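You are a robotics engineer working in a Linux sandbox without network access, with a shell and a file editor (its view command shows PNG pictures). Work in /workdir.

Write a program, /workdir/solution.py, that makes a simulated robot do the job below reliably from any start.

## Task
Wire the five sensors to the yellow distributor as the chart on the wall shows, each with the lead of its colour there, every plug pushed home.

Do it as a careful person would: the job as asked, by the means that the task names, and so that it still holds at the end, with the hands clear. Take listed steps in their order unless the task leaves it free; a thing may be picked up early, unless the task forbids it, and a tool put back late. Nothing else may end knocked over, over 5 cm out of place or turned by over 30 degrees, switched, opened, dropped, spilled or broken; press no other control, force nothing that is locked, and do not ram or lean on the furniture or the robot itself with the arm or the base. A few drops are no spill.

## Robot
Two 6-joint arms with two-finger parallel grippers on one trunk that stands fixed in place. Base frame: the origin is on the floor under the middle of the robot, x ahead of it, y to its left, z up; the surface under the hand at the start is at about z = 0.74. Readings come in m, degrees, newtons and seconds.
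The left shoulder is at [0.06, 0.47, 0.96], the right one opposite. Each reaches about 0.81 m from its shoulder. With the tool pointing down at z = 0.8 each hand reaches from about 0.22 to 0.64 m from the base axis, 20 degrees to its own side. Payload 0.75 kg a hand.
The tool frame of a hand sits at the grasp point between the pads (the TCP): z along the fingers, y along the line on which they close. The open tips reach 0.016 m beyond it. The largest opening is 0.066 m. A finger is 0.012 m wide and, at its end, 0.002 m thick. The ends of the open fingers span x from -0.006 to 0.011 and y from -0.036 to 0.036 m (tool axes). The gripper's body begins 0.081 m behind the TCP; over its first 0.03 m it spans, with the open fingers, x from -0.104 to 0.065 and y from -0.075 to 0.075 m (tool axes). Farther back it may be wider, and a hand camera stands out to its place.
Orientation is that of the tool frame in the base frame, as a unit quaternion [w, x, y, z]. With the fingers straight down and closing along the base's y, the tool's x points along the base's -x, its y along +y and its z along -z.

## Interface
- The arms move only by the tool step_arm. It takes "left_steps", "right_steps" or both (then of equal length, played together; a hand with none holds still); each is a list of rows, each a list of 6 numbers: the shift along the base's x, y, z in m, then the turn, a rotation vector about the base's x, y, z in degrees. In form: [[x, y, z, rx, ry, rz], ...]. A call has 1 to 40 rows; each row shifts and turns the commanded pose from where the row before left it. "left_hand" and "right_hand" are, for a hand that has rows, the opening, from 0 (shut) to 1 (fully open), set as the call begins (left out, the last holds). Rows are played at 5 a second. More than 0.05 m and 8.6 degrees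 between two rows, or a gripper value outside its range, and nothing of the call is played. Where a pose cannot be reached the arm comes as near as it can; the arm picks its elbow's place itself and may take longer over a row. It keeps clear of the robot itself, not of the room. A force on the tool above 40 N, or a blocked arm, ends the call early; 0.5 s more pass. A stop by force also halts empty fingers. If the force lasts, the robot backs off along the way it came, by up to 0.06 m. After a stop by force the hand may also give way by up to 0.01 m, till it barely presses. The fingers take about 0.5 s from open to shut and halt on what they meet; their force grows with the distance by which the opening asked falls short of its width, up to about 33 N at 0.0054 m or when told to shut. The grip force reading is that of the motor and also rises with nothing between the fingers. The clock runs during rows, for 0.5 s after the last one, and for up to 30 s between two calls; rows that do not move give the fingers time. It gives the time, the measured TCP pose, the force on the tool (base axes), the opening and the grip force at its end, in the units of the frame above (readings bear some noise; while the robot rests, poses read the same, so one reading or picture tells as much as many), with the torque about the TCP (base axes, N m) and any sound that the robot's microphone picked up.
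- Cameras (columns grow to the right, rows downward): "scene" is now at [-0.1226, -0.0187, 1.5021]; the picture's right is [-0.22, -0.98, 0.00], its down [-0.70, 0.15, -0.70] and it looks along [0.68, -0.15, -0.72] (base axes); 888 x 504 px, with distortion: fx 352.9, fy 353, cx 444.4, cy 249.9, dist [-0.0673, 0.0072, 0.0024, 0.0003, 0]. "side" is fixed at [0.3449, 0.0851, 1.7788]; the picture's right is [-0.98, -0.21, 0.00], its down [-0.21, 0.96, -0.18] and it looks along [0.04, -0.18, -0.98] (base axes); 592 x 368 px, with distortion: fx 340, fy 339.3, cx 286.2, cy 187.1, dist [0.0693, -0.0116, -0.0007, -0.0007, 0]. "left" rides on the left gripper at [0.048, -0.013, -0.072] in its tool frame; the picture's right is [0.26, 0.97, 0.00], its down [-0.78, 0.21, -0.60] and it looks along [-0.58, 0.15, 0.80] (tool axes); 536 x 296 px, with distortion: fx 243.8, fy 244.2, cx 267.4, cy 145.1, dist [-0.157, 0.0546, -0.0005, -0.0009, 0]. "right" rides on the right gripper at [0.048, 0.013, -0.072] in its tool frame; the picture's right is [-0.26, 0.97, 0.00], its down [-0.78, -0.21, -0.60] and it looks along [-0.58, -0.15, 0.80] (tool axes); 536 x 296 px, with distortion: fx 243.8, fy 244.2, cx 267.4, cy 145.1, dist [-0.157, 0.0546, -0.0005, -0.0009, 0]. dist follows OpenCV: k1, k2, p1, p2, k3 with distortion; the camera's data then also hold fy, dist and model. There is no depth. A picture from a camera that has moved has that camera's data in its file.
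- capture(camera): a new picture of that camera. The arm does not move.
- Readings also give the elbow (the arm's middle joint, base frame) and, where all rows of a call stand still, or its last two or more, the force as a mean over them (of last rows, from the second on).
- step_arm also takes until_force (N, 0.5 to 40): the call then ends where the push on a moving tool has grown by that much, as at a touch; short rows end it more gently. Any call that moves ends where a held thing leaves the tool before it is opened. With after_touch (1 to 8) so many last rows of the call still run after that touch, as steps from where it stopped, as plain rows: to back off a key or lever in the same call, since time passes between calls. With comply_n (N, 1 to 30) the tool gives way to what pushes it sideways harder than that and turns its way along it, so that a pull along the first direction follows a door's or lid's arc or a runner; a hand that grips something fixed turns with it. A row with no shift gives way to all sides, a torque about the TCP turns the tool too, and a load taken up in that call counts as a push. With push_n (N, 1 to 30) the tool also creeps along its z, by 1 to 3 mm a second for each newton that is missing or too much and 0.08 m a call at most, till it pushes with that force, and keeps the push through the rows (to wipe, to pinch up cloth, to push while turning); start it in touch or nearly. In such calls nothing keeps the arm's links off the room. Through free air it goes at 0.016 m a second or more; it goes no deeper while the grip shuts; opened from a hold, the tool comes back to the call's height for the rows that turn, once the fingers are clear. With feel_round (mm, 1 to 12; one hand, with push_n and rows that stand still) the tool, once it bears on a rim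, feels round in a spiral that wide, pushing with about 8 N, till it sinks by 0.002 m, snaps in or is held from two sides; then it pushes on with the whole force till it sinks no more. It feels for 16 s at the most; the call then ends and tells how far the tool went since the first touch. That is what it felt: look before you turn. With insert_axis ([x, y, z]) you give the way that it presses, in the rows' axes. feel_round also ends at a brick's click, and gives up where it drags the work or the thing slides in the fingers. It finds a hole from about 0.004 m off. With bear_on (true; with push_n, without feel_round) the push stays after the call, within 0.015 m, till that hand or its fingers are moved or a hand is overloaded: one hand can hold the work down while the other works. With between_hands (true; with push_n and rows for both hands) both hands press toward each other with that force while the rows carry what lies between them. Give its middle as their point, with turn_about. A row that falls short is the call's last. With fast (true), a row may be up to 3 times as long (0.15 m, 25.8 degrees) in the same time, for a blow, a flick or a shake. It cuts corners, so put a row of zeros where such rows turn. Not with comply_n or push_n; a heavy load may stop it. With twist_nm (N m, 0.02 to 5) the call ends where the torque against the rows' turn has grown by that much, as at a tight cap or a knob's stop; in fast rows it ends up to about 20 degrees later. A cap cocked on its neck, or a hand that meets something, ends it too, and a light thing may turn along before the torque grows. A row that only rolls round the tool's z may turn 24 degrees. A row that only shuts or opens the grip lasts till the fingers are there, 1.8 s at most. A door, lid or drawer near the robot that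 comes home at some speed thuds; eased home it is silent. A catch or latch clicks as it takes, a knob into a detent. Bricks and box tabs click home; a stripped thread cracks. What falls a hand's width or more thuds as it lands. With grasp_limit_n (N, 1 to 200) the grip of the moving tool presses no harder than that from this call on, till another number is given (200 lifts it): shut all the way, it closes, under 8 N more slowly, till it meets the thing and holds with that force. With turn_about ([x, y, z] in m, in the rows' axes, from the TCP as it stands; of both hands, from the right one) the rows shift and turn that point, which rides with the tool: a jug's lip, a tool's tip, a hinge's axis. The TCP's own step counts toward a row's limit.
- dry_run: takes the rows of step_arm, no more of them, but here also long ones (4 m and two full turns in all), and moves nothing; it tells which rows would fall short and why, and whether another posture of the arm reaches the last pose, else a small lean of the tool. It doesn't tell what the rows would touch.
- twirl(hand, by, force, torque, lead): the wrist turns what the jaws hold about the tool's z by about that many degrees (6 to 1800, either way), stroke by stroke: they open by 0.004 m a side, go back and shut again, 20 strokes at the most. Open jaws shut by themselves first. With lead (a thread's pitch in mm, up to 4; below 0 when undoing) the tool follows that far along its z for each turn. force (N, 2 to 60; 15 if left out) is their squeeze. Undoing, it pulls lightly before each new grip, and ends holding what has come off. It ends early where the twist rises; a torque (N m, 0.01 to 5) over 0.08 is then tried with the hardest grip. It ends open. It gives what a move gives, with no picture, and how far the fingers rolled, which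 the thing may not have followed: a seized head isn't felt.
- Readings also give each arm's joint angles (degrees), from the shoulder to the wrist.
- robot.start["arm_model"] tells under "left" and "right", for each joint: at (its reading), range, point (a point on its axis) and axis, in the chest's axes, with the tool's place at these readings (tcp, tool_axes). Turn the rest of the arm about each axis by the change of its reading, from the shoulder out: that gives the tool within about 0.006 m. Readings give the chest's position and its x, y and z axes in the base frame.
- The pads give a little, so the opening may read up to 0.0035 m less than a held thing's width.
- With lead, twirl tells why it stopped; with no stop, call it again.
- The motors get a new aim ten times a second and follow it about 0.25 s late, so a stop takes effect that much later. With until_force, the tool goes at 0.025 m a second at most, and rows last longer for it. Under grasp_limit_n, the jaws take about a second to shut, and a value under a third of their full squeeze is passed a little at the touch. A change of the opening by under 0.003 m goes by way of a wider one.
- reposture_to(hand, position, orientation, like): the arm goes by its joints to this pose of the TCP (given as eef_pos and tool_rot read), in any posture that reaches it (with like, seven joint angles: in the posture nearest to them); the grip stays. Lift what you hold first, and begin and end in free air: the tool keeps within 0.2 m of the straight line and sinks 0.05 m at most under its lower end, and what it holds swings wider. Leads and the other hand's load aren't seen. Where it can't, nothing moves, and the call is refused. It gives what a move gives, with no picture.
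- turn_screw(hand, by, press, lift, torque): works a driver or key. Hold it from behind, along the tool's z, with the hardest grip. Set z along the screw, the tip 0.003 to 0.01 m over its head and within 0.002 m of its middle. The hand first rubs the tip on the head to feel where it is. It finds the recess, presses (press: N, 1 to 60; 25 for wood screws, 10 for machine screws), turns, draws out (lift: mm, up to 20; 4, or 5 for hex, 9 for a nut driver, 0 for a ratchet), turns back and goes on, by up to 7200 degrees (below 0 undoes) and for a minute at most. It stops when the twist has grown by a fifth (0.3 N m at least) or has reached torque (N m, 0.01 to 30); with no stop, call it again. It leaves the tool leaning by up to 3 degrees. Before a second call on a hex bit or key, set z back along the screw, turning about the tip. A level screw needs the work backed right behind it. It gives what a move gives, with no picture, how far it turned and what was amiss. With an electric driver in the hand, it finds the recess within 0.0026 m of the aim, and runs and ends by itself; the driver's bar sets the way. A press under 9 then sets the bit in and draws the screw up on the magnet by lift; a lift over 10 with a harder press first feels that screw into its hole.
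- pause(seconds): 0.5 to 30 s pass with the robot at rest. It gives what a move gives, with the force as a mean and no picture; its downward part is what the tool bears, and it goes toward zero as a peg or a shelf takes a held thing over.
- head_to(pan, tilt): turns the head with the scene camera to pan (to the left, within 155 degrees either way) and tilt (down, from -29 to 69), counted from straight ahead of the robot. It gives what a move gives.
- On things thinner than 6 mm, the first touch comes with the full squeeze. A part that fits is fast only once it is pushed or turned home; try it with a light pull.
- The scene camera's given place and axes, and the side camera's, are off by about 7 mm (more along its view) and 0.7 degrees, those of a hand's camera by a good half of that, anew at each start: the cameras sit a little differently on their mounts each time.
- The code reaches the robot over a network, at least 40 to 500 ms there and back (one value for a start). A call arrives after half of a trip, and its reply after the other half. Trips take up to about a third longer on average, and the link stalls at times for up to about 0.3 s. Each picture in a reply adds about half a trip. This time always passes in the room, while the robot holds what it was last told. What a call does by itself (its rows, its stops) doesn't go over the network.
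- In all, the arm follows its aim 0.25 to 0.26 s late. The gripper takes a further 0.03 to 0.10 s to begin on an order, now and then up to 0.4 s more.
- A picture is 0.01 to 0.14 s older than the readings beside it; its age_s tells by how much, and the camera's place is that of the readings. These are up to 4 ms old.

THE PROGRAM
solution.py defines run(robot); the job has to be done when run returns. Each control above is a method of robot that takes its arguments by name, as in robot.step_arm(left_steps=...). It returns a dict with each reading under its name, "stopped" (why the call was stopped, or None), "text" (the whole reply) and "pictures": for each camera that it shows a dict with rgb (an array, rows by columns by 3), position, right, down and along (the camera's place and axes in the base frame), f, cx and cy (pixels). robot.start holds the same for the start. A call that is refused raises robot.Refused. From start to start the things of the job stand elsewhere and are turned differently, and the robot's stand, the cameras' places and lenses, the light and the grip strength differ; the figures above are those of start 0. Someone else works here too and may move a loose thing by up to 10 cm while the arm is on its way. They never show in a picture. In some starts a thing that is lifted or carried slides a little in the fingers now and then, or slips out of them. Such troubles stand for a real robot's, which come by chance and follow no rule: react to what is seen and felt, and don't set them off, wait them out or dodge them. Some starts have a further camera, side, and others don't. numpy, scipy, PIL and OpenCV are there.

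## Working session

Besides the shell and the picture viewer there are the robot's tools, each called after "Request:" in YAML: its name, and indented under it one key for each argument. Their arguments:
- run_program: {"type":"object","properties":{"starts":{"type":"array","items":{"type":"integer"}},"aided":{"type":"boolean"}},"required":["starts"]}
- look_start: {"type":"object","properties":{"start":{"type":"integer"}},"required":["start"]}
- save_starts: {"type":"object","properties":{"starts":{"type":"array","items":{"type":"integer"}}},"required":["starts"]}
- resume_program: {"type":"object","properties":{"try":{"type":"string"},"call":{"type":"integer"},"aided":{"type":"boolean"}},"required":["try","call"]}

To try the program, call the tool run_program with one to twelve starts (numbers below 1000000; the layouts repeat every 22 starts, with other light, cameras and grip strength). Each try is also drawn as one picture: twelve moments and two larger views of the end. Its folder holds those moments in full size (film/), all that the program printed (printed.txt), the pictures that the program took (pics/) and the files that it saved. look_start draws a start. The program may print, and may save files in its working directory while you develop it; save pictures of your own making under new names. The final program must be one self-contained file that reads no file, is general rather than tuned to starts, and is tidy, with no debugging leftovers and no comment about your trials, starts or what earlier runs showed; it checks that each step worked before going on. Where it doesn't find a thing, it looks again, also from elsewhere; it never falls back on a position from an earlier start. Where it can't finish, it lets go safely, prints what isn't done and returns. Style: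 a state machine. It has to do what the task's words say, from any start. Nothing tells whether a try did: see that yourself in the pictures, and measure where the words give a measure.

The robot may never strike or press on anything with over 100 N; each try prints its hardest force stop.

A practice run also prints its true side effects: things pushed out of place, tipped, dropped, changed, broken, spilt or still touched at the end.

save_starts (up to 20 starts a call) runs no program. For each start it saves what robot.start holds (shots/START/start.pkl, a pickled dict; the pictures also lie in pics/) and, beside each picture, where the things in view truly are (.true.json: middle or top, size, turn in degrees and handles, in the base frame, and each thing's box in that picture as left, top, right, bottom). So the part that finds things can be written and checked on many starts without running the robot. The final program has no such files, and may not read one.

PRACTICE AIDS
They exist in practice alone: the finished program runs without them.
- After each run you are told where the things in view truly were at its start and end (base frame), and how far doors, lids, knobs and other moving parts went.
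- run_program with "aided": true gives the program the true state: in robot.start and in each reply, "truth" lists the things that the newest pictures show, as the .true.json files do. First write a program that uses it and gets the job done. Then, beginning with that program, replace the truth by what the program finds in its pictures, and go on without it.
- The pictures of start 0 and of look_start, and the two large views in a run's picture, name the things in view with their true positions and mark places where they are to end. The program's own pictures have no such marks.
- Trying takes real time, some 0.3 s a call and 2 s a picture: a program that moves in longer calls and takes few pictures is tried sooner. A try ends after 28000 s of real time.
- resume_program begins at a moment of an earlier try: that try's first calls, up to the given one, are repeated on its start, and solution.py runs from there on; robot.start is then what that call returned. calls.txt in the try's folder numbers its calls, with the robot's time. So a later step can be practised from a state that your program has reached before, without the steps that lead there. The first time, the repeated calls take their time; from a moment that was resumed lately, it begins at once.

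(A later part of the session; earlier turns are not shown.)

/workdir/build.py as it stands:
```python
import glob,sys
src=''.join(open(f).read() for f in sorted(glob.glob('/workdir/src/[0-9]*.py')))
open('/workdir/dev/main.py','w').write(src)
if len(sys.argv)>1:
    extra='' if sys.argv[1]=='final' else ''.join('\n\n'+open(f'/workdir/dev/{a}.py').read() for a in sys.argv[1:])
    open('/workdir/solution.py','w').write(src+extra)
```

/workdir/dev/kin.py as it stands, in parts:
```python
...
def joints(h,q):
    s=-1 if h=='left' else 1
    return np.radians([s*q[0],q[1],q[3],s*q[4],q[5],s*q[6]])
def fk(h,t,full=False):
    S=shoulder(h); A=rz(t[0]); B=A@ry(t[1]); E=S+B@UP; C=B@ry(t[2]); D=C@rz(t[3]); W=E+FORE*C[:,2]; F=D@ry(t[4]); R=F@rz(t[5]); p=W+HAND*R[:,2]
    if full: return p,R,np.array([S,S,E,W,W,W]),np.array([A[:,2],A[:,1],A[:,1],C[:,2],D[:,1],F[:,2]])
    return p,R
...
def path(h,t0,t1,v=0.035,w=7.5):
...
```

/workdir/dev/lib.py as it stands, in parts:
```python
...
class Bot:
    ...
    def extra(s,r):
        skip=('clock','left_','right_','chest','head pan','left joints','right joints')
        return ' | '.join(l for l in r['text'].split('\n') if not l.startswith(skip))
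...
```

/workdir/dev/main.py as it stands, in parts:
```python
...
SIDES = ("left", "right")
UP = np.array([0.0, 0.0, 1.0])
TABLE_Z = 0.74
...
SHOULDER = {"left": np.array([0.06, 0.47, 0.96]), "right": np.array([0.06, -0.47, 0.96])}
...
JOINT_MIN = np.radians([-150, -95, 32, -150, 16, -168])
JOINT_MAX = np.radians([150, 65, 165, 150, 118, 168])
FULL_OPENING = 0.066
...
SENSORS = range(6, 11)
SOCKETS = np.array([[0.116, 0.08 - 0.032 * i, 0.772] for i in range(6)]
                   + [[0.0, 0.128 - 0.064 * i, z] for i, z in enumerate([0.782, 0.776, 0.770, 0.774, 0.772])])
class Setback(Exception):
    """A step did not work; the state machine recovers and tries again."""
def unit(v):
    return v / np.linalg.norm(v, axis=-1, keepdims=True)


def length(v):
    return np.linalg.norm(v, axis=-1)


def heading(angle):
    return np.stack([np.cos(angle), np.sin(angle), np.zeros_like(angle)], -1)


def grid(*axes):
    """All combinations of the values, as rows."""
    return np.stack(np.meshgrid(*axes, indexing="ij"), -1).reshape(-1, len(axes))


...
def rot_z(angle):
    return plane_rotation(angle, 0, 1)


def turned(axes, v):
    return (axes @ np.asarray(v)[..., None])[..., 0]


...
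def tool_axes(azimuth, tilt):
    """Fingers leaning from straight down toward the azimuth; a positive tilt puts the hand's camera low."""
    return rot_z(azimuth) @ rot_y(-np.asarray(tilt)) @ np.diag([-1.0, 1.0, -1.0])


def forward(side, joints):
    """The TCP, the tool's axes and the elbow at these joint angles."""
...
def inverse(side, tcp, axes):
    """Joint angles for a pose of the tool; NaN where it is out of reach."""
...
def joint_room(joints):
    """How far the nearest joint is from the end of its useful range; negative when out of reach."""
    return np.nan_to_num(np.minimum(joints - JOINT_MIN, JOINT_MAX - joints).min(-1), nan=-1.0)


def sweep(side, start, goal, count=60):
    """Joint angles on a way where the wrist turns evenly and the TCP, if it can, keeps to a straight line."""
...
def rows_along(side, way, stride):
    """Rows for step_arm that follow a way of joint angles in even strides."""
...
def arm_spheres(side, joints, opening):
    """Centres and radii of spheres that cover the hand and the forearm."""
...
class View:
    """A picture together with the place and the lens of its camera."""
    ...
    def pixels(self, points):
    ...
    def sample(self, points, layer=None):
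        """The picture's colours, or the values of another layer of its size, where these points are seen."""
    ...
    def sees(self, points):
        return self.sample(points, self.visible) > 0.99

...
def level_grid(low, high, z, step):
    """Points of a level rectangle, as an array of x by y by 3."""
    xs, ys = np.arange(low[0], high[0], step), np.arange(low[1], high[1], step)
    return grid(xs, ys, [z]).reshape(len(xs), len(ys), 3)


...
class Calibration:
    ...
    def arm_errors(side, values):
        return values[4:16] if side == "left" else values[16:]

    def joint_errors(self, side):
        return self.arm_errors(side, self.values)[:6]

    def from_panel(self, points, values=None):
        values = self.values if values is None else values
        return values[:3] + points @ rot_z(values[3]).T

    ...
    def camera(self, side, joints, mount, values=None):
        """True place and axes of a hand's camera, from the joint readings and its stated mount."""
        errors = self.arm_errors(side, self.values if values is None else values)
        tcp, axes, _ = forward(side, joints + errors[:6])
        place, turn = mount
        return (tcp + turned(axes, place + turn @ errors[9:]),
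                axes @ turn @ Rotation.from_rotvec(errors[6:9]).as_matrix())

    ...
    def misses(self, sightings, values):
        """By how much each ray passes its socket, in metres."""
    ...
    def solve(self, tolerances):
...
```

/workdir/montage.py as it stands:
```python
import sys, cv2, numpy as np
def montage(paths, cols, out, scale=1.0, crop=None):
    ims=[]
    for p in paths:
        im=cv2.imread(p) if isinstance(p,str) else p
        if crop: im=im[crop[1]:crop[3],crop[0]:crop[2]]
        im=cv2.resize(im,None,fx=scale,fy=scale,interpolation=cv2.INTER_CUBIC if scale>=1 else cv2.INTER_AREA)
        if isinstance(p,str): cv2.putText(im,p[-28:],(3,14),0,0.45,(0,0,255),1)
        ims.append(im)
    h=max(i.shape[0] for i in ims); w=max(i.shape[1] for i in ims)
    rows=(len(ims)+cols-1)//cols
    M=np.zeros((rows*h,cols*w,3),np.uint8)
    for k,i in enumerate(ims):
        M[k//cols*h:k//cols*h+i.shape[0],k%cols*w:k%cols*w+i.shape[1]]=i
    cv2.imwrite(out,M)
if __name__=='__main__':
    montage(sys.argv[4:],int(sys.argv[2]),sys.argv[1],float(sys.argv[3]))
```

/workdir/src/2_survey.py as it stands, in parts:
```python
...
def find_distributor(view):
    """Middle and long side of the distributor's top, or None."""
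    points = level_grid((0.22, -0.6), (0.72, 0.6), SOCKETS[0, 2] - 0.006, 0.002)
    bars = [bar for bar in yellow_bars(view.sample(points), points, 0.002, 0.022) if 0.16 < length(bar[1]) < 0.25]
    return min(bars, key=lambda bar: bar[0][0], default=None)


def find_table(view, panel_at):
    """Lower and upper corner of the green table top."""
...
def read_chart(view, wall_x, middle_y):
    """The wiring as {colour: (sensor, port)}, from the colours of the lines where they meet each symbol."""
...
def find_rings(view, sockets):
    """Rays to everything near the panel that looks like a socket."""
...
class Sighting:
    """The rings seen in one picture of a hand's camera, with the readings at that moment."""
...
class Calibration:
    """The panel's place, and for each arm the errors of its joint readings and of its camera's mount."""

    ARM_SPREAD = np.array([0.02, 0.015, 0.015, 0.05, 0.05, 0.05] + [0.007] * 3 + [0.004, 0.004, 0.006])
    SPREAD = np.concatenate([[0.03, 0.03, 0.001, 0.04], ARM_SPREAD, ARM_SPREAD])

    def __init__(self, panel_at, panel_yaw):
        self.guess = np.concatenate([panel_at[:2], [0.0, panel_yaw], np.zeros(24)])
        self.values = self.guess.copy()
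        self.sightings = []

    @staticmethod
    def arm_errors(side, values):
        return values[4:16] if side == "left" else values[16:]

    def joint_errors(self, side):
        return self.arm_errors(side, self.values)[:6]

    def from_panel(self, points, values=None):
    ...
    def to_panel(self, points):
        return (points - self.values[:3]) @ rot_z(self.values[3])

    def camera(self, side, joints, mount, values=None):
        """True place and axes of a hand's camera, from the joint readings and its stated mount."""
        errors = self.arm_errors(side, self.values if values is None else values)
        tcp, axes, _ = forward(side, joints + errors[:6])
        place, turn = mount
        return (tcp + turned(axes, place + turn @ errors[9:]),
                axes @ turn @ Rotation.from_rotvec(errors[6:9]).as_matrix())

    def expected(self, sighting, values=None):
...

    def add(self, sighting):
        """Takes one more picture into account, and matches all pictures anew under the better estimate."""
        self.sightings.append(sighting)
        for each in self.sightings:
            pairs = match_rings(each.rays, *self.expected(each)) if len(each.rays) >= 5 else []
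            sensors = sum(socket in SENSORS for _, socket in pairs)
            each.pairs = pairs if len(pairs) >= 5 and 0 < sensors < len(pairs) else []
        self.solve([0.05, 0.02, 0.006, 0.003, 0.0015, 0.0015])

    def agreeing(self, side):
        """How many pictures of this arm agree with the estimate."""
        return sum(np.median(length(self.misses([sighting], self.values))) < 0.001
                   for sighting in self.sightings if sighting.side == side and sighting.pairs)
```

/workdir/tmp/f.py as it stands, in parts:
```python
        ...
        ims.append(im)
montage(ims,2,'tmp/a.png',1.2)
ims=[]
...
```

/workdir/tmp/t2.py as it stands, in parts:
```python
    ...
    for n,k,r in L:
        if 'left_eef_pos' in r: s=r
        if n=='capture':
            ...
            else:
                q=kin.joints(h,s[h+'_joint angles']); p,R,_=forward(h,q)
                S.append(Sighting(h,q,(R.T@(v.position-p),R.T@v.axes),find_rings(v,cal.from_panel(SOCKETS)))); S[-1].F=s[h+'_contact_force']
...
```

```bash
cd /workdir; cat > tmp/t3.py <<'E'
import sys,pickle,time; sys.path.insert(0,'dev')
from main import *
np.set_printoptions(precision=2,suppress=True,linewidth=170)
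cals=pickle.load(open('tmp/cals.pkl','rb'))
L=pickle.load(open(f'runs/006_start1/log.pkl','rb')); p=[r for n,k,r in L if n=='capture'][-1]['pictures']['right']; print(p['position'].tolist(),p['right'].tolist())
for cal in cals:
  for h in SIDES:
    S=[x for x in cal.sightings if x.pairs and x.side==h]
    e=np.array([np.median(length(cal.misses([x],cal.values)))*1e3 for x in S]); print(h,len(S),np.sort(e).round(1))
    print('   mount sd',np.std([x.mount[0] for x in S],axis=0)*1e3,np.degrees(Rotation.from_matrix([x.mount[1]@S[0].mount[1].T for x in S]).as_rotvec()).std(0), np.degrees(cal.joint_errors(h)),np.degrees(cal.arm_errors(h,cal.values)[6:9]),cal.arm_errors(h,cal.values)[9:]*1e3)
  print(cal.values[:4]*1e3)
E
python tmp/t3.py
```

```text
[0.359, -0.0418, 1.0047] [0.0072, -0.9984, -0.057]
left 26 [0.1 0.2 0.2 0.3 0.3 0.3 0.3 0.4 0.4 0.5 0.5 0.5 0.5 0.6 0.6 0.6 0.7 0.7 0.8 0.9 0.9 1.4 1.5 1.8 3.2 5.3]
   mount sd [0.55 0.4  0.37] [0.09 0.06 0.06] [-0.91  0.06 -0.11 -0.54 -4.73 -0.19] [0.25 0.3  0.34] [-2.94  2.87  1.77]
right 28 [0.1 0.1 0.1 0.1 0.2 0.2 0.2 0.2 0.2 0.2 0.2 0.2 0.2 0.2 0.2 0.3 0.3 0.3 0.3 0.4 0.4 0.4 0.4 0.4 0.4 0.4 0.5 0.5]
   mount sd [0.44 0.45 0.31] [0.08 0.07 0.08] [-1.24 -0.14  0.36 -0.08 -0.59 -1.16] [-0.22  0.04  0.  ] [ 0.31  2.31 -0.96]
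[376.95 -97.41  -1.28 -19.02]
left 28 [0.1 0.2 0.2 0.2 0.2 0.2 0.2 0.2 0.2 0.2 0.2 0.2 0.2 0.2 0.2 0.3 0.3 0.3 0.3 0.4 0.4 0.4 0.4 0.4 0.5 0.5 0.6 0.6]
   mount sd [0.81 0.45 0.34] [0.14 0.14 0.18] [ 1.17 -0.05  0.33 -1.95 -0.77 -2.48] [-0.35  0.44  0.14] [ 3.27 -2.94 10.48]
right 29 [ 0.1  0.1  0.1  0.1  0.2  0.2  0.2  0.2  0.2  0.2  0.2  0.2  0.3  0.3  0.3  0.3  0.3  0.3  0.3  0.4  0.4  0.4  0.4  0.4  0.4  0.4  0.5  0.7 37.5]
   mount sd [0.73 0.72 0.59] [0.15 0.17 0.16] [-1.1   0.05 -0.04  3.14 -1.5   1.8 ] [-0.26  0.12  0.2 ] [-0.88 -2.91  3.47]
[324.51 -87.88  -2.62   4.73]
left 27 [0.1 0.1 0.1 0.2 0.2 0.2 0.2 0.2 0.2 0.2 0.2 0.2 0.2 0.2 0.2 0.3 0.3 0.3 0.3 0.3 0.3 0.3 0.3 0.3 0.4 0.4 0.4]
   mount sd [0.54 0.56 0.5 ] [0.16 0.11 0.13] [-0.41 -0.1   0.03  0.72 -1.05  2.89] [-0.34 -0.26 -0.04] [-0.39 -0.47  1.65]
right 29 [0.1 0.1 0.1 0.1 0.1 0.1 0.1 0.1 0.2 0.2 0.2 0.2 0.2 0.2 0.2 0.2 0.2 0.2 0.2 0.2 0.3 0.3 0.3 0.3 0.3 0.3 0.3 0.4 0.8]
   mount sd [0.66 0.67 0.58] [0.09 0.13 0.12] [ 0.52  0.24 -0.41 -1.35 -0.51  4.9 ] [-0.47 -0.26  0.05] [-2.99 -1.64  0.01]
[372.01   8.52  -0.3   -0.98]
```

```bash
cd /workdir; cat > tmp/t3.py <<'E'
import sys,pickle,time; sys.path.insert(0,'dev')
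from main import *
import kin
from scipy.optimize import least_squares
np.set_printoptions(precision=2,suppress=True,linewidth=170)
cals=pickle.load(open('tmp/cals.pkl','rb'))
def grav(h,t):
    p,R,O,A=kin.fk(h,t,True)
    S,E,W=O[0],O[2],O[3]
    ms=[(0.79,S+0.7*(E-S),1),(0.32,E+0.35*(W-E),2),(0.41,E+0.85*(W-E),3),(0.115,W+0.047*R[:,2],4),(0.75,W+0.10*R[:,2]-0.015*R[:,0],5)]
    tau=np.zeros(6)
    for m,c,k in ms:
        for j in range(k+1): tau[j]+=A[j]@np.cross(c-O[j],[0,0,-9.81*m])
    return tau
cal=cals[0]; h='left'
S=[x for x in cal.sightings if x.pairs and x.side==h]
for x in S:
    def f(d):
        v=cal.values.copy(); v[4:10]+=d; return np.r_[cal.misses([x],v).ravel()/1e-4,d/0.01]
    r=least_squares(f,np.zeros(6),loss='soft_l1')
    e=np.median(length(cal.misses([x],cal.values)))*1e3
    print('%.1f'%e,len(x.pairs),np.degrees(x.joints).round(),np.degrees(r.x),grav(h,x.joints)[3:],x.F)
E
python tmp/t3.py | sort -n
```

```text
0.1 7 [-59.  49.  50.   2.  61.  -6.] [-0.08 -0.19  0.4   0.19 -0.3  -0.18] [-0.04  0.37  0.  ] [-8.5, 12.6, -0.1]
0.2 11 [-79.  35.  75.  38.  60. -83.] [ 0.08  0.01 -0.08 -0.19  0.01  0.21] [-0.47  0.07  0.  ] [1.0, -2.1, 2.8]
0.2 8 [-58.  42.  58.  -5.  62.  14.] [ 0.02 -0.24  0.45 -0.05 -0.34  0.09] [ 0.08  0.35 -0.  ] [-6.6, 11.4, -0.8]
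0.3 5 [-68.  55.  40.  21.  82. -84.] [ 0.06 -0.   -0.05 -0.12  0.08  0.1 ] [-0.38  0.03  0.  ] [-5.4, 15.5, -0.9]
0.3 8 [-55.  48.  53.   2.  60.  -8.] [ 0.02 -0.23  0.43 -0.07 -0.33  0.1 ] [-0.04  0.36 -0.  ] [0.1, 1.6, 2.3]
0.3 8 [-59.  31.  74.   1.  54.  -2.] [ 0.   -0.12  0.29  0.02 -0.33  0.03] [-0.01  0.38  0.  ] [-6.7, 9.4, -0.4]
0.3 8 [-64.  31.  84.  37.  37. 122.] [ 0.29 -0.1   0.11 -0.78 -0.33  0.89] [-0.21  0.21 -0.  ] [4.0, -9.2, -2.7]
0.4 6 [-60.  39.  82.  33.  31. 129.] [ 0.18 -0.1   0.03 -0.8  -0.11  0.98] [-0.16  0.22 -0.  ] [3.7, -10.0, -3.9]
0.4 9 [-67.  34.  63.   6.  68. -22.] [ 0.02 -0.15  0.27 -0.07 -0.24  0.03] [-0.11  0.3  -0.  ] [-5.3, 11.2, -2.7]
0.5 10 [-66.  31.  89.  28.  37. -49.] [ 0.08  0.03 -0.05 -0.19 -0.1   0.27] [-0.23  0.31  0.  ] [4.0, -9.4, -2.2]
0.5 10 [-69.  10. 117.  34.  28. -52.] [ 0.12  0.    0.09 -0.14 -0.18  0.23] [-0.2   0.29  0.  ] [2.7, -8.6, -1.0]
0.5 6 [-62.  42.  64.   2.  54.  -9.] [-0.   -0.15  0.46  0.14 -0.51 -0.08] [-0.04  0.37 -0.  ] [-6.3, 11.3, -0.1]
0.5 9 [-66.  50.  47.  14.  68. -42.] [ 0.04 -0.08  0.15 -0.13 -0.04  0.19] [-0.23  0.27  0.  ] [-6.8, 13.4, -0.5]
0.6 11 [-69.  28.  89.  32.  36. -55.] [ 0.13 -0.05  0.17 -0.22 -0.25  0.26] [-0.27  0.31 -0.  ] [-4.2, 8.8, 0.8]
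0.6 11 [-73.  33.  86.  41.  48. -81.] [ 0.08  0.06 -0.12 -0.2   0.08  0.24] [-0.4   0.08  0.  ] [-2.4, 8.3, 3.0]
0.6 8 [ -56.   29.   90.  -23.   24. -150.] [ 0.3   0.1  -0.38 -1.06  0.66  1.23] [0.09 0.35 0.  ] [6.7, -7.9, -3.7]
0.7 7 [-60.  28.  99.  16.  21. -23.] [ 0.02  0.09 -0.   -0.28 -0.18  0.22] [-0.07  0.48  0.  ] [3.1, -8.4, -3.5]
0.7 9 [-56.  25.  86.  -1.  52.   5.] [ 0.07 -0.07  0.1  -0.15 -0.15  0.26] [0.02 0.33 0.  ] [6.0, -8.9, -1.7]
0.8 8 [-66.  54.  38.  17.  77. -57.] [ 0.07 -0.12  0.2  -0.12 -0.02  0.1 ] [-0.31  0.19  0.  ] [-6.3, 15.1, -0.8]
0.9 7 [-54.  37.  71.   6.  52. -16.] [ 0.12 -0.11  0.23 -0.08 -0.25  0.23] [-0.08  0.36 -0.  ] [-5.9, 9.0, -0.2]
0.9 8 [-81.  40.  67.  37.  77. -96.] [ 0.12  0.14 -0.51 -0.18  0.38  0.43] [-0.52 -0.11  0.01] [3.0, -13.4, -1.9]
1.4 9 [-55.  39.  53.  -1.  88.   1.] [ 0.06 -0.22  0.44  0.1  -0.38  0.01] [ 0.01  0.12 -0.  ] [-7.6, 11.1, -2.1]
1.5 9 [-57.  30.  95.   6.  21. -11.] [-0.06  0.01 -0.03 -0.41 -0.08  0.27] [-0.03  0.53 -0.  ] [4.6, -7.8, -2.7]
1.8 9 [-60.  22. 101.   3.  21.  -4.] [-0.04 -0.02  0.13 -0.56 -0.29  0.55] [-0.01  0.55 -0.  ] [5.4, -7.5, -2.8]
3.2 7 [-74.  67.  15.  36.  99.  66.] [ 0.16  0.1   0.08 -0.52 -0.04  0.22] [-0.38  0.04  0.03] [-2.0, 6.8, 1.5]
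5.3 8 [-55.  50.  32.   1.  98. -28.] [-0.02 -0.45  0.1   0.06 -0.3  -0.01] [-0.06  0.11  0.  ] [-6.6, 9.0, -2.1]
```

```bash
cd /workdir; cat > tmp/t3.py <<'E'
import sys,pickle,time; sys.path.insert(0,'dev')
from main import *
import kin
from scipy.optimize import least_squares
np.set_printoptions(precision=2,suppress=True,linewidth=190)
cals=pickle.load(open('tmp/cals.pkl','rb'))
def grav(h,t):
    p,R,O,A=kin.fk(h,t,True)
    S,E,W=O[0],O[2],O[3]
    ms=[(0.79,S+0.7*(E-S),1),(0.32,E+0.35*(W-E),2),(0.41,E+0.85*(W-E),3),(0.115,W+0.047*R[:,2],4),(0.75,W+0.10*R[:,2]-0.015*R[:,0],5)]
    tau=np.zeros(6)
    for m,c,k in ms:
        for j in range(k+1): tau[j]+=A[j]@np.cross(c-O[j],[0,0,-9.81*m])
    return tau
for cal in cals:
  S=[x for x in cal.sightings if x.pairs and np.median(length(cal.misses([x],cal.values)))<0.01]
  for x in S:
    x.tau=grav(x.side,x.joints); p,R,O,A=kin.fk(x.side,x.joints,True); x.ft=np.array([A[j]@np.cross(p-O[j],x.F) for j in range(6)])
  feats={'none':lambda x:np.zeros((0,6)),'grav':lambda x:x.tau[None]/[1,4,3,.4,.4,1],'back':lambda x:np.tanh(x.tau/0.05)[None],'scale':lambda x:x.joints[None],'sin1':lambda x:np.array([np.sin(x.joints),np.cos(x.joints)]),'sin2':lambda x:np.array([np.sin(2*x.joints),np.cos(2*x.joints)]),'fric':lambda x:np.tanh(x.ft/0.1)[None]}
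  for name,ft in feats.items():
    for x in S: x.f=ft(x)
    n=len(S[0].f)
    def f(u):
        out=[]
        for x in S:
            v=cal.guess+u[:28]*cal.SPREAD; k=x.side=='right'
            v[4+12*k:10+12*k]+=(u[28:].reshape(2,n,6)[int(k)]*x.f).sum(0)*0.01
            out.append(cal.misses([x],v))
        return np.concatenate(out)/3e-4
    u=np.r_[(cal.values-cal.guess)/cal.SPREAD,np.zeros(12*n)]; J=np.array([(f(u+1e-4*e)-f(u)).ravel()/1e-4 for e in np.eye(len(u))]).T
    for sc in (30,30,10,10,5,5):
        r=f(u); w=np.repeat(1/(1+(length(r)/sc)**2),3); u=u-np.linalg.solve(J.T@(w[:,None]*J)+np.eye(len(u)),J.T@(w*r.ravel())+u)
    e=length(f(u))*.3; print(name,np.percentile(e,[50,90,97]),(cal.guess+u[:28]*cal.SPREAD)[:4]*1e3,np.degrees(u[28:]*0.01) if n==1 else '')
E
python tmp/t3.py
```

```text
none [0.37 1.07 2.2 ] [376.84 -97.55  -1.55 -17.95] 
grav [0.37 0.92 1.63] [375.59 -96.65  -0.61 -16.2 ] [ 0.   -0.09  0.03  0.06 -0.29  0.52  0.    0.06 -0.02  0.03  0.    0.17]
back [0.37 1.03 1.66] [376.83 -97.27  -1.42 -17.94] [ 0.    0.04 -0.06  0.11 -0.04  1.34  0.   -0.04  0.11 -0.02  0.    0.47]
scale [0.35 0.91 1.22] [375.11 -96.67  -0.95 -16.61] [ 0.13  0.52  0.32 -0.53  0.27  0.1   0.08  0.03 -0.03 -0.07  0.01  0.  ]
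sin1 [0.34 0.78 1.13] [375.48 -97.41  -1.14 -17.68] 
sin2 [0.34 0.78 1.12] [375.62 -97.79  -0.75 -17.54] 
fric [0.39 0.92 1.61] [376.61 -97.38  -0.75 -17.42] [ 0.02 -0.05  0.05 -0.03 -0.05  0.    0.   -0.01  0.01 -0.02  0.01  0.  ]
none [0.27 0.57 0.67] [324.44 -87.88  -2.92   4.75] 
grav [0.24 0.53 0.67] [323.55 -87.24  -1.5    5.14] [ 0.    0.21 -0.2  -0.   -0.03 -0.06  0.    0.02  0.02  0.03 -0.05 -0.01]
back [0.27 0.54 0.66] [324.46 -87.96  -2.56   4.82] [ 0.   -0.02  0.1   0.02 -0.02 -0.26  0.    0.02 -0.02 -0.03 -0.03 -0.05]
scale [0.22 0.43 0.58] [322.61 -86.67  -0.9    6.23] [ 0.1   0.34  0.12 -0.02  0.22  0.04 -0.    0.13  0.07 -0.05  0.12 -0.04]
sin1 [0.21 0.42 0.55] [322.56 -87.08  -0.76   6.01] 
sin2 [0.21 0.42 0.55] [322.5  -87.21  -0.76   5.99] 
fric [0.26 0.54 0.67] [324.14 -87.74  -2.4    4.83] [-0.    0.   -0.01  0.01  0.03  0.   -0.   -0.    0.01 -0.    0.    0.  ]
none [0.21 0.39 0.51] [371.99   8.52  -0.35  -1.  ] 
grav [0.19 0.34 0.45] [372.64   8.59  -1.65  -0.8 ] [ 0.   -0.1   0.04 -0.03 -0.02 -0.06  0.   -0.06 -0.01  0.04  0.07  0.05]
back [0.2  0.38 0.49] [371.99   8.59  -0.09  -1.  ] [ 0.   -0.02  0.   -0.03 -0.03 -0.    0.    0.07 -0.13  0.    0.    0.16]
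scale [0.19 0.33 0.44] [372.9    8.55  -1.46  -0.83] [-0.08 -0.15  0.01  0.01  0.03  0.    0.01 -0.08 -0.01 -0.03 -0.08  0.  ]
sin1 [0.18 0.33 0.42] [372.95   8.53  -1.58  -0.96] 
sin2 [0.18 0.33 0.43] [373.03   8.46  -1.59  -1.04] 
fric [0.19 0.37 0.51] [371.97   8.58  -0.35  -0.95] [ 0.    0.   -0.01  0.01  0.02  0.   -0.01  0.   -0.01 -0.01  0.    0.  ]
```

```bash
cd /workdir; cat > tmp/t4.py <<'E'
import sys,pickle,time; sys.path.insert(0,'dev'); sys.path.insert(0,'.')
from main import *
from montage import montage
cals=pickle.load(open('tmp/cals.pkl','rb')); cal=cals[2]
L=pickle.load(open(f'runs/006_start18/log.pkl','rb')); V=[View(r['pictures'][k['camera']]) for n,k,r in L if n=='capture' and k['camera']!='scene']
S={}
import kin
for n,k,r in L:
    if 'left_eef_pos' in r: s=r
    if n=='capture' and k['camera']!='scene':
        h=k['camera']; v=View(r['pictures'][h]); q=kin.joints(h,s[h+'_joint angles']); p,R,_=forward(h,q)
        v.position,v.axes=cal.camera(h,q,(R.T@(v.position-p),R.T@v.axes)); S[len(S)]=v
ims=[]
for z in (0.74,0.748,0.772):
    P=level_grid((-0.1,-0.2),(0.26,0.2),z,0.0008)[::-1,::-1]; A=[]
    for v in S.values():
        X=cal.from_panel(P); c=v.sample(X); px=v.pixels(X); ok=v.sees(X)&((px[...,1]<70)|((px[...,0]>200)&(px[...,0]<335)))
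        c[~ok]=np.nan; A.append(c)
    im=np.nan_to_num(np.nanmedian(A,0)).astype(np.uint8)[...,::-1].copy()
    for x in range(-100,260,20): cv2.line(im,(0,int((260-x)/.8)),(6,int((260-x)/.8)),(0,0,255)); cv2.putText(im,str(x),(7,int((260-x)/.8)+3),0,.3,(0,0,255))
    for y in range(-200,200,40): cv2.line(im,(int((200-y)/.8),0),(int((200-y)/.8),6),(0,0,255)); cv2.putText(im,str(y),(int((200-y)/.8)-8,16),0,.3,(0,0,255))
    ims.append(im)
montage(ims,3,'tmp/a.png',1)
E
python tmp/t4.py 2>/dev/null
```

```text
(no output)
```

View /workdir/tmp/a.png

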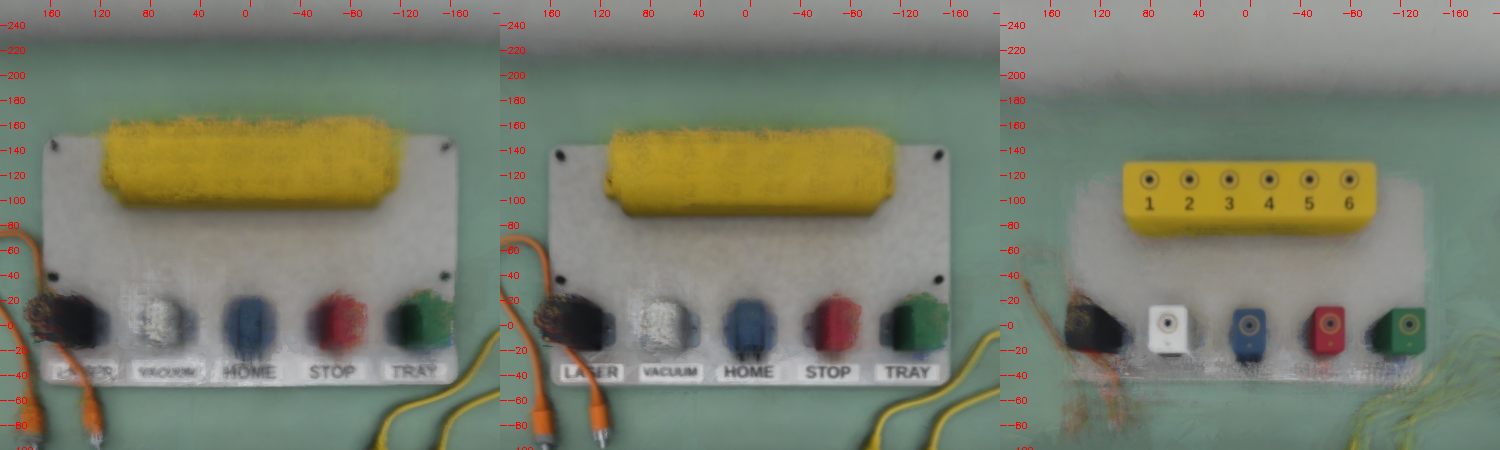

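```bash
cd /workdir; python - <<'E'
import re
s=open('src/2_survey.py').read()
s=s.replace('''    ARM_SPREAD = np.array([0.02, 0.015, 0.015, 0.05, 0.05, 0.05] + [0.007] * 3 + [0.004, 0.004, 0.006])''','''    ARM_SPREAD = np.array([0.02, 0.01, 0.01, 0.05, 0.05, 0.05] + [0.006] * 3 + [0.003, 0.003, 0.005] + [0.003] * 6)''')
s=s.replace('''np.zeros(24)])''','''np.zeros(2 * len(self.ARM_SPREAD))])''')
s=s.replace('''        return values[4:16] if side == "left" else values[16:]

    def joint_errors(self, side):
        return self.arm_errors(side, self.values)[:6]
''','''        """Joint offsets, the camera's turn, the camera's shift and joint slopes."""
        return np.split(values[4:].reshape(2, -1)[SIDES.index(side)], [6, 9, 12])

    def joint_errors(self, side, joints, values=None):
        offsets, _, _, slopes = self.arm_errors(side, self.values if values is None else values)
        return offsets + slopes * (joints - (JOINT_MIN + JOINT_MAX) / 2)
''')
s=s.replace('''        errors = self.arm_errors(side, self.values if values is None else values)
        tcp, axes, _ = forward(side, joints + errors[:6])
        place, turn = mount
        return (tcp + turned(axes, place + turn @ errors[9:]),
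                axes @ turn @ Rotation.from_rotvec(errors[6:9]).as_matrix())
''','''        _, turn_error, shift_error, _ = self.arm_errors(side, self.values if values is None else values)
        tcp, axes, _ = forward(side, joints + self.joint_errors(side, joints, values))
        place, turn = mount
        return tcp + axes @ (place + turn @ shift_error), axes @ turn @ Rotation.from_rotvec(turn_error).as_matrix()
''')
s=s.replace('''    def add(self, sighting):
        """Takes one more picture into account, and matches all pictures anew under the better estimate."""
        self.sightings.append(sighting)
        for each in self.sightings:''','''    def add(self, sighting):
        """Takes one more picture into account, and matches all pictures anew under the better estimate."""
        self.sightings.append(sighting)
        for each in self.sightings:''')
open('src/2_survey.py','w').write(s)
E
cat > src/4_motion.py <<'E'


# ---------------------------------------------------------------- moving

def box_distance(points, boxes):
    """Distance from each point to the nearest of the boxes (low, high); negative inside."""
    nearest = np.full(points.shape[:-1], np.inf)
    for low, high in boxes:
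        outside = np.maximum(np.array(low) - points, points - np.array(high))
        nearest = np.minimum(nearest, length(np.maximum(outside, 0)) + np.minimum(outside.max(-1), 0))
    return nearest


class Room:
    """What the arms have to keep clear of."""

    STAND = ((-1, -1, 0), (0.186, 1, 0.837))
    PLATE = ((-0.05, -0.162, 0), (0.146, 0.162, 0.749))

    def __init__(self, calibration, table_low, table_high):
        """The table's corners are counted from the panel."""
        self.calibration = calibration
        self.low, self.high = table_low, table_high
        self.plugged = {}

    def panel_boxes(self):
        boxes = [self.PLATE, ((0.086, -0.104, 0), (0.133, 0.104, SOCKETS[0, 2]))]
        boxes += [((-0.026, y - 0.018, 0), (0.017, y + 0.018, z)) for _, y, z in SOCKETS[SENSORS]]
        return boxes + [(SOCKETS[k] - [0.006, 0.006, 0], SOCKETS[k] + [0.006, 0.006, 0.038]) for k in self.plugged]

    def distance(self, points):
        wall = self.high[0]
        walls = [((wall, -2, 0), (2, 2, 3)), ((wall - 0.02, -2, 1.08), (2, 2, 3)),
                 ((-2, -2, 0), (2, self.low[1] - 0.03, 0.83)), ((wall - 0.2, -2, 0), (2, self.low[1] - 0.05, 1.05))]
        near_panel = box_distance(self.calibration.to_panel(points), walls + self.panel_boxes())
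        return np.minimum(np.minimum(near_panel, box_distance(points, [self.STAND])), points[..., 2] - TABLE_Z + 0.004)

    def clearance(self, side, joints, opening):
        """Free space round the hand and forearm at each of these postures."""
        centres, radii = arm_spheres(side, np.nan_to_num(joints), opening)
        return (self.distance(centres) - radii).min(-1)


class Arm:
    """One arm.  Poses and joint angles given to it and by it are true ones, corrected by the calibration."""

    def __init__(self, cell, side):
        self.cell, self.side = cell, side

    def read(self, name):
        return self.cell.readings[f"{self.side}_{name}"]

    def read_joints(self):
        sign = -1 if self.side == "left" else 1
        return np.radians(np.delete(self.read("joint angles"), 2) * [sign, 1, 1, sign, 1, sign])

    def errors(self, joints):
        return self.cell.calibration.joint_errors(self.side, joints)

    def joints(self):
        return self.read_joints() + self.errors(self.read_joints())

    def pose(self):
        tcp, axes, _ = forward(self.side, self.joints())
        return tcp + self.read("eef_pos") - forward(self.side, self.read_joints())[0], axes

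    def play(self, rows, opening=None, **options):
        """Plays rows; tells whether they were stopped."""
        if opening is not None:
            options[f"{self.side}_hand"] = opening / FULL_OPENING
        for first in range(0, len(rows), 40):
            options[f"{self.side}_steps"] = np.asarray(rows, float)[first:first + 40].tolist()
            if self.cell.call("step_arm", **options)["stopped"]:
                return True
        return False

    def hold(self, rows, opening=None, **options):
        return self.play(np.zeros((rows, 6)), opening, **options)

    def shift(self, offset, stride=0.02, **options):
        count = int(length(offset) / stride) + 1
        return self.play(np.tile(np.concatenate([offset / count, np.zeros(3)]), (count, 1)), **options)

    def rows(self, way, stride=0.035):
        return rows_along(self.side, way - self.errors(way), stride)

    def follow(self, way, stride=0.035, **options):
        if self.play(self.rows(way, stride), **options):
            raise Setback(f"the {self.side} arm was stopped on its way")

    def route(self, goal, floor, start=None):
        """A free way to the goal that rises to the height of the floor before it crosses over, or None."""
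        start = self.joints() if start is None else start
        width = self.read("width")
        needed = min(0.012, self.cell.room.clearance(self.side, np.array([start, goal]), width).min() - 0.002)

        def raised(joints, height, back):
            tcp, axes, _ = forward(self.side, joints)
            tcp = np.array([tcp[0] - back, tcp[1], max(tcp[2], height)])
            lifted = inverse(self.side, tcp, axes)
            return lifted if joint_room(lifted) > -0.15 and np.abs(lifted - joints).max() < 1.5 else joints

        def through(*stops):
            return np.concatenate([sweep(self.side, a, b, 40) for a, b in zip(stops, stops[1:])])

        for height, back in grid([floor, floor + 0.04, floor + 0.09], [0.0, 0.04]):
            first, last = raised(start, height, 0.0), raised(goal, height, 0.0)
            middle = raised(sweep(self.side, first, last, 3)[1], height, back)
            way = through(start, first, middle, last, goal) if back else through(start, first, last, goal)
            if self.cell.room.clearance(self.side, way, width).min() > needed:
                return way
        return None

    def travel(self, goal, floor=0.9, **options):
        way = self.route(goal, floor)
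        if way is None:
            first = self.route(self.rest_joints(), floor)
            second = self.route(goal, floor, start=self.rest_joints())
            if first is None or second is None:
                raise Setback(f"no free way for the {self.side} arm")
            way = np.concatenate([first, second])
        self.follow(way, **options)

    def rest_joints(self):
        return inverse(self.side, np.array([0.3, SHOULDER[self.side][1], 1.03]), tool_axes(0.0, 0.0))

    def rest(self):
        if np.abs(self.joints() - self.rest_joints()).max() > 0.1:
            self.travel(self.rest_joints())

    def settle(self, tcp, axes, tolerance):
        """Comes down on a pose closely.

        Friction leaves each joint behind its aim, but always by the same amount when it arrives from the same side.
        So the arm backs up and comes down again with its aim corrected, until it is there.
        """
        goal = inverse(self.side, tcp, axes)
        rise = inverse(self.side, tcp + 0.012 * UP, axes) - goal
        if not np.isfinite(rise).all():
            raise Setback("the pose is out of reach")
        above = goal + np.copysign(np.maximum(np.abs(rise), np.radians([0.9, 0.6, 0.8, 1.5, 1.5, 1.5])), rise)
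        for attempt in range(4):
            here, turn = self.pose()
            if attempt and length(here - tcp) < tolerance and np.abs(turn - axes).max() < 0.02:
                break
            now = self.joints()
            rows = np.concatenate([self.rows(sweep(self.side, now, above, 8)), self.rows(sweep(self.side, above, goal, 8), 0.008)])
            rows[0, :3] -= here - forward(self.side, now)[0]
            if self.play(np.concatenate([rows, np.zeros((1, 6))])):
                raise Setback(f"the {self.side} hand met something")

    def mount(self, view):
        """Where the readings put the camera of this picture, in the tool's axes."""
        tcp, axes, _ = forward(self.side, self.read_joints())
        return (view.position - tcp) @ axes, axes.T @ view.axes

    def look(self):
        """A picture from the hand's camera, with the camera's true place."""
        view = View(self.cell.call("capture", camera=self.side)["pictures"][self.side])
        view.mount = self.mount(view)
        view.position, view.axes = self.cell.calibration.camera(self.side, self.read_joints(), view.mount)
        return view

    def viewpoints(self, target, distances, tilts, aim):
        """Free postures from which the camera sees the target along the aim (tool axes): joints, tilts, distances."""
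        options = grid(np.radians(np.arange(-180, 180, 15)), np.radians(tilts), distances)
        axes = tool_axes(options[:, 0], options[:, 1])
        mirror = np.array([1, -1 if self.side == "left" else 1, 1])
        in_tool = mirror * ([0.048, 0.013, -0.072] + options[:, 2:] * unit(np.array(aim)))
        tcp = target - turned(axes, in_tool)
        joints = inverse(self.side, tcp, axes)
        usable = np.flatnonzero((joint_room(joints) > 0.02) & (tcp[:, 2] > TABLE_Z + 0.05))
        usable = usable[self.cell.room.clearance(self.side, joints[usable], FULL_OPENING) > 0.025]
        return joints[usable], options[usable, 1], options[usable, 2]


class Cell:
    """The robot with what it knows of its surroundings."""

    def __init__(self, robot):
        self.robot = robot
        self.readings = robot.start
        self.arms = {side: Arm(self, side) for side in SIDES}
        self.calibration = Calibration(np.zeros(2), 0.0)
        self.room = None

    def call(self, name, **arguments):
        try:
            reply = getattr(self.robot, name)(**arguments)
        except self.robot.Refused as refusal:
            raise Setback(f"{name} was refused: {refusal}") from refusal
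        if "left_eef_pos" in reply:
            self.readings = reply
        return reply

    def scene(self, pan, tilt):
        self.call("head_to", pan=pan, tilt=tilt)
        return View(self.call("capture", camera="scene")["pictures"]["scene"])

    def survey(self):
        """Finds the panel and the table; gives the wiring on the chart."""
        for arm in self.arms.values():
            arm.follow(sweep(arm.side, arm.joints(), arm.rest_joints()), opening=FULL_OPENING)
        for pan, tilt in ((-6, 46), (-6, 36), (10, 50), (-22, 50), (0, 58)):
            view = self.scene(pan, tilt)
            distributor = find_distributor(view)
            if distributor is None:
                continue
            middle, along = distributor
            yaw = np.arctan2(-along[0], along[1])
            panel_at = middle - 0.1 * heading(yaw)
            low, high = find_table(view, panel_at)
            wiring = read_chart(view, high[0], panel_at[1])
            if wiring:
                self.calibration = Calibration(panel_at, yaw)
                self.room = Room(self.calibration, low - panel_at[:2], high - panel_at[:2])
                return wiring
        raise Setback("the distributor or the chart can't be seen")

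    def calibrate(self, arm):
        """Looks at the sockets from postures that differ as much as they can, until enough pictures agree."""
        middle = self.calibration.from_panel(np.array([0.055, 0.0, 0.775]))
        joints, tilts, _ = arm.viewpoints(middle, [0.19, 0.24, 0.3], [-35, -15, 5, 20, 35], (-0.36, -0.1, 0.93))
        chosen = [np.argmin(np.abs(tilts) + 0.2 * length(joints - arm.joints()))]
        weighted = joints * [1.5, 1.5, 1.5, 1, 1.5, 0.6]
        while len(chosen) < min(14, len(joints)):
            chosen.append(length(weighted[:, None] - weighted[chosen]).min(1).argmax())
        for batch in (chosen[:1], chosen[1:8], chosen[8:]):
            while batch and self.calibration.agreeing(arm.side) < 7:
                nearest = min(batch, key=lambda k: length(joints[k] - arm.joints()))
                batch.remove(nearest)
                arm.travel(joints[nearest], floor=0.88)
                arm.hold(1)
                view = arm.look()
                rings = find_rings(view, self.calibration.from_panel(SOCKETS))
                self.calibration.add(Sighting(arm.side, arm.read_joints(), view.mount, rings))
        arm.rest()
        if self.calibration.agreeing(arm.side) < 5:
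            raise Setback(f"the {arm.side} camera doesn't find the sockets")
E
cat > dev/rec.py <<'E'
import pickle as _pk, time as _tm, traceback as _tb, builtins as _bi
np.set_printoptions(precision=4,suppress=True,linewidth=200)
_log=None; _rec=None
def print(*a):
    _bi.print('[%d %.0f]'%(len(_rec.log),_rec.clock),*a,file=_log,flush=True)
class Rec:
    def __init__(s,r): s.r=r; s.start=r.start; s.Refused=r.Refused; s.log=[]; s.clock=0; s.truth=r.start.get('truth'); s.extra={}
    def __getattr__(s,n):
        def f(**k):
            r=getattr(s.r,n)(**k); s.clock=r.get('clock',s.clock); s.truth=r.get('truth',s.truth)
            s.log.append((n,k,{a:b for a,b in r.items() if a!='pictures'}))
            x=' | '.join(l for l in r['text'].split('\n') if not l.startswith(('clock','left_','right_','chest','head pan','left joints','right joints')))
            if n=='step_arm' and x: print('     >',x[:420])
            return r
        return f
def recorded(fn):
    def run(robot):
        global _log,_rec
        _log=open('log.txt','w'); _rec=Rec(robot)
        try: fn(_rec)
        except Exception: _tb.print_exc(file=_log); _bi.print('CRASH')
        finally: _log.flush(); _pk.dump((_rec.log,_rec.extra),open('log.pkl','wb'))
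    return run
E
cat > dev/exp1.py <<'E'
def tplugs(name):
    return [t for t in _rec.truth if t['name']==name]
def exp(robot):
    c=Cell(robot); print(c.survey(),c.room.low,c.room.high)
    arm=c.arms['left']; c.calibrate(arm); print(c.calibration.values,c.calibration.agreeing('left'),len(c.calibration.sightings))
    c.scene(-6,46); A=np.radians(42); best=None
    for t in sum([tplugs(n+' plug') for n in('black','blue','orange')],[]):
        az=np.radians(t['yaw']+90); d=-heading(az); tip=np.array(t['centre'])+0.024*d; R=tool_axes(az,-A)
        C=tip-0.0285*d-0.006*UP; tcp=C-R@[-0.006,0,0.016]; q=inverse('left',tcp,R); cl=c.room.clearance('left',q,0.03)
        print(t,joint_room(q),cl)
        if joint_room(q)>0 and cl>0.005 and (best is None or t['centre'][0]<best[0]['centre'][0]): best=(t,tip,d,tcp,R)
    t,tip,d,tcp,R=best
    arm.travel(inverse('left',tcp+0.03*UP,R),opening=0.03)
    def show(s,p=None): print(s,'pose',(arm.pose()[0]-(0 if p is None else p))*1e3,arm.read('contact_force'),arm.read('width'))
    show('hover',tcp); arm.settle(tcp+0.012*UP,R,0.001); show('settled',tcp); arm.look()
    arm.shift(-0.03*UP,stride=0.004,until_force=5); show('down',tcp); arm.look()
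    arm.hold(4,0.0); show('shut',tcp); arm.look(); print(tplugs(t['name']))
    arm.shift(0.04*UP); arm.look(); t2=max(tplugs(t['name']),key=lambda t:t['centre'][2]); print(t2)
    p,R=arm.pose(); y=np.radians(t2['yaw']+90); tl=np.radians(t2['tilt']); d=-heading(y)*np.sin(tl)-UP*np.cos(tl)
    tip_t=(np.array(t2['centre'])+0.024*d-p)@R; d_t=d@R; print('in hand',tip_t*1e3,d_t)
    b=np.arctan2(d_t[0],d_t[2]); k=7; S=c.calibration.from_panel(SOCKETS[k])
    opts=[]
    for az in np.radians(np.arange(-120,121,10)):
        R=tool_axes(az,b); q=inverse('left',S-0.01*UP-R@tip_t,R); opts.append((min(joint_room(q),0.3)+min(c.room.clearance('left',q,0.012),0.01)*20-abs(az)*0.01,az))
    az=max(opts)[1]; R=tool_axes(az,b); print('az',np.degrees([az,b])); base=S-R@tip_t
    arm.travel(inverse('left',base+0.03*UP,R),floor=0.9)
    for off in ([0,0],[0,0],[2,0],[0,2],[-2,0],[0,-2],[3.5,0],[0,3.5]):
        o=rot_z(az)@np.array([*off,0])*1e-3; print('=== offset',off)
        arm.settle(base+o+0.008*UP,R,0.0006); show('settled',base); arm.look(); print(max(tplugs(t['name']),key=lambda t:t['centre'][2]),S)
        if len(_rec.extra)==0:
            _rec.extra['a']=1
            for i in range(8):
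                st=arm.shift(-0.004*UP,stride=0.0021,until_force=25); show('step',base)
                if st: break
        else:
            arm.shift(-0.009*UP,stride=0.003,until_force=6); show('touch',base)
            arm.hold(5,push_n=15,feel_round=5,insert_axis=[0,0,-1]); show('felt',base)
        arm.look(); print(max(tplugs(t['name']),key=lambda t:t['centre'][2]))
        for i in range(5 if off==[0,0] else 0):
            arm.shift(0.004*UP,stride=0.0021); show('pull',base)
        arm.shift(0.02*UP,stride=0.004); show('out',base)
run=recorded(exp)
E
python build.py rec exp1; cat > tmp/t5.py <<'E'
import sys,pickle,time; sys.path.insert(0,'dev')
from main import *
class R: start=pickle.load(open('shots/0/start.pkl','rb'))
for xy in ((.376,-.098),(.32,-.2),(.42,-.2),(.42,.02),(.32,.02)):
  c=Cell(R); c.calibration=Calibration(np.array(xy),0); c.room=Room(c.calibration,np.array([-.15,-.49]),np.array([.22,.5]))
  for arm in c.arms.values():
    t=time.time(); j,ti,d=arm.viewpoints(c.calibration.from_panel(np.array([.055,0,.775])),[0.19, 0.24, 0.3], [-35, -15, 5, 20, 35], (-0.36, -0.1, 0.93))
    print(xy,arm.side,len(j),np.degrees(np.unique(ti)),sum(arm.route(x,.88) is None for x in j),round(time.time()-t,2),end=' | ')
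  print()
E
python tmp/t5.py
```

```text
(0.376, -0.098) left 54 [-35.  20.  35.] 0 0.46 | (0.376, -0.098) right 205 [-35. -15.   5.  20.  35.] 0 1.51 | 
(0.32, -0.2) left 24 [-35.  20.  35.] 0 0.18 | (0.32, -0.2) right 252 [-35. -15.   5.  20.  35.] 0 1.68 | 
(0.42, -0.2) left 8 [35.] 0 0.05 | (0.42, -0.2) right 234 [-35. -15.   5.  20.  35.] 0 1.49 | 
(0.42, 0.02) left 112 [-35. -15.   5.  20.  35.] 0 0.71 | (0.42, 0.02) right 74 [-35.   5.  20.  35.] 0 0.47 | 
(0.32, 0.02) left 168 [-35. -15.   5.  20.  35.] 0 1.1 | (0.32, 0.02) right 136 [-35. -15.   5.  20.  35.] 0 0.87 | 
```

```bash
cd /workdir; sed -i 's/\[0.19, 0.24, 0.3\], \[-35, -15, 5, 20, 35\]/[0.19, 0.24, 0.3], [-35, -15, 5, 20, 35, 50]/' src/4_motion.py; python build.py rec exp1
```

```text
(no output)
```

Request:
run_program:
  starts: [0,1]
  aided: true

```text
start 0: the program ran to its end; ended at 286 s after 131 calls; force stops 0; side effects: wp black lead a is still touched; picture: runs/007_start0/film.png
truly, at the start (base frame, m): yellow lead middle [0.46, -0.347, 0.743]; yellow plug middle [0.387, -0.281, 0.746], turned -119.0 degrees; yellow plug middle [0.364, -0.321, 0.746], turned -119.0 degrees; blue lead middle [0.468, 0.192, 0.744]; blue plug middle [0.389, 0.253, 0.746], turned -115.0 degrees; blue plug middle [0.37, 0.211, 0.746], turned -114.0 degrees; orange lead middle [0.361, 0.098, 0.744]; orange plug middle [0.272, 0.056, 0.746], turned -55.0 degrees; orange plug middle [0.299, 0.018, 0.746], turned -54.0 degrees; grey lead middle [0.321, -0.325, 0.743]; grey plug middle [0.229, -0.279, 0.746], turned -79.0 degrees; grey plug middle [0.239, -0.324, 0.746], turned -79.0 degrees; black lead middle [0.368, 0.203, 0.743]; black plug middle [0.27, 0.22, 0.746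], turned -86.0 degrees; black plug middle [0.273, 0.174, 0.746], turned -86.0 degrees
truly, at the end (base frame, m): yellow lead middle [0.46, -0.347, 0.743]; yellow plug middle [0.387, -0.281, 0.746], turned -119.0 degrees; yellow plug middle [0.364, -0.321, 0.746], turned -119.0 degrees; blue lead middle [0.442, 0.144, 0.744]; blue plug middle [0.387, 0.253, 0.746], turned -138.0 degrees; blue plug middle [0.333, 0.084, 0.746], turned -72.0 degrees; orange lead middle [0.361, 0.098, 0.744]; orange plug middle [0.272, 0.056, 0.746], turned -56.0 degrees; grey lead middle [0.321, -0.325, 0.743]; grey plug middle [0.229, -0.279, 0.746], turned -79.0 degrees; grey plug middle [0.239, -0.324, 0.746], turned -79.0 degrees; black lead middle [0.389, -0.006, 0.789]; black plug middle [0.359, -0.022, 0.799], turned -108.0 degrees; nozzle shaft middle [0.231, -0.815, 0.777], turned -90.0 degrees

start 1: the program ran to its end; ended at 57 s after 29 calls; force stops 1, the hardest at 40 N; side effects: none; picture: runs/007_start1/film.png
truly, at the start (base frame, m): yellow lead middle [0.47, -0.303, 0.743]; yellow plug middle [0.374, -0.274, 0.746], turned -93.0 degrees; yellow plug middle [0.372, -0.32, 0.746], turned -93.0 degrees; blue lead middle [0.396, 0.219, 0.743]; blue plug middle [0.3, 0.247, 0.746], turned -93.0 degrees; blue plug middle [0.297, 0.201, 0.746], turned -93.0 degrees; orange lead middle [0.27, 0.082, 0.744]; orange plug middle [0.219, 0.063, 0.746], turned -106.0 degrees; orange plug middle [0.206, 0.019, 0.746], turned -106.0 degrees; grey lead middle [0.3, -0.393, 0.743]; grey plug middle [0.238, -0.314, 0.746], turned -129.0 degrees; grey plug middle [0.209, -0.35, 0.746], turned -129.0 degrees; black lead middle [0.394, 0.356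, 0.743]; black plug middle [0.294, 0.363, 0.746], turned -81.0 degrees; black plug middle [0.302, 0.318, 0.746], turned -81.0 degrees
truly, at the end (base frame, m): yellow lead middle [0.47, -0.303, 0.743]; yellow plug middle [0.374, -0.274, 0.746], turned -93.0 degrees; yellow plug middle [0.372, -0.32, 0.746], turned -93.0 degrees; blue lead middle [0.396, 0.219, 0.743]; blue plug middle [0.3, 0.247, 0.746], turned -93.0 degrees; blue plug middle [0.297, 0.201, 0.746], turned -93.0 degrees; orange lead middle [0.27, 0.082, 0.744]; orange plug middle [0.219, 0.063, 0.746], turned -106.0 degrees; orange plug middle [0.206, 0.019, 0.746], turned -106.0 degrees; grey lead middle [0.3, -0.393, 0.743]; grey plug middle [0.238, -0.314, 0.746], turned -129.0 degrees; grey plug middle [0.209, -0.35, 0.746], turned -129.0 degrees; black lead middle [0.394, 0.356, 0.743]; black plug middle [0.294, 0.363, 0.746], turned -81.0 degrees; black plug middle [0.302, 0.318, 0.746], turned -81.0 degrees; nozzle shaft middle [0.181, -0.815, 0.777], turned -90.0 degrees
CRASH
```

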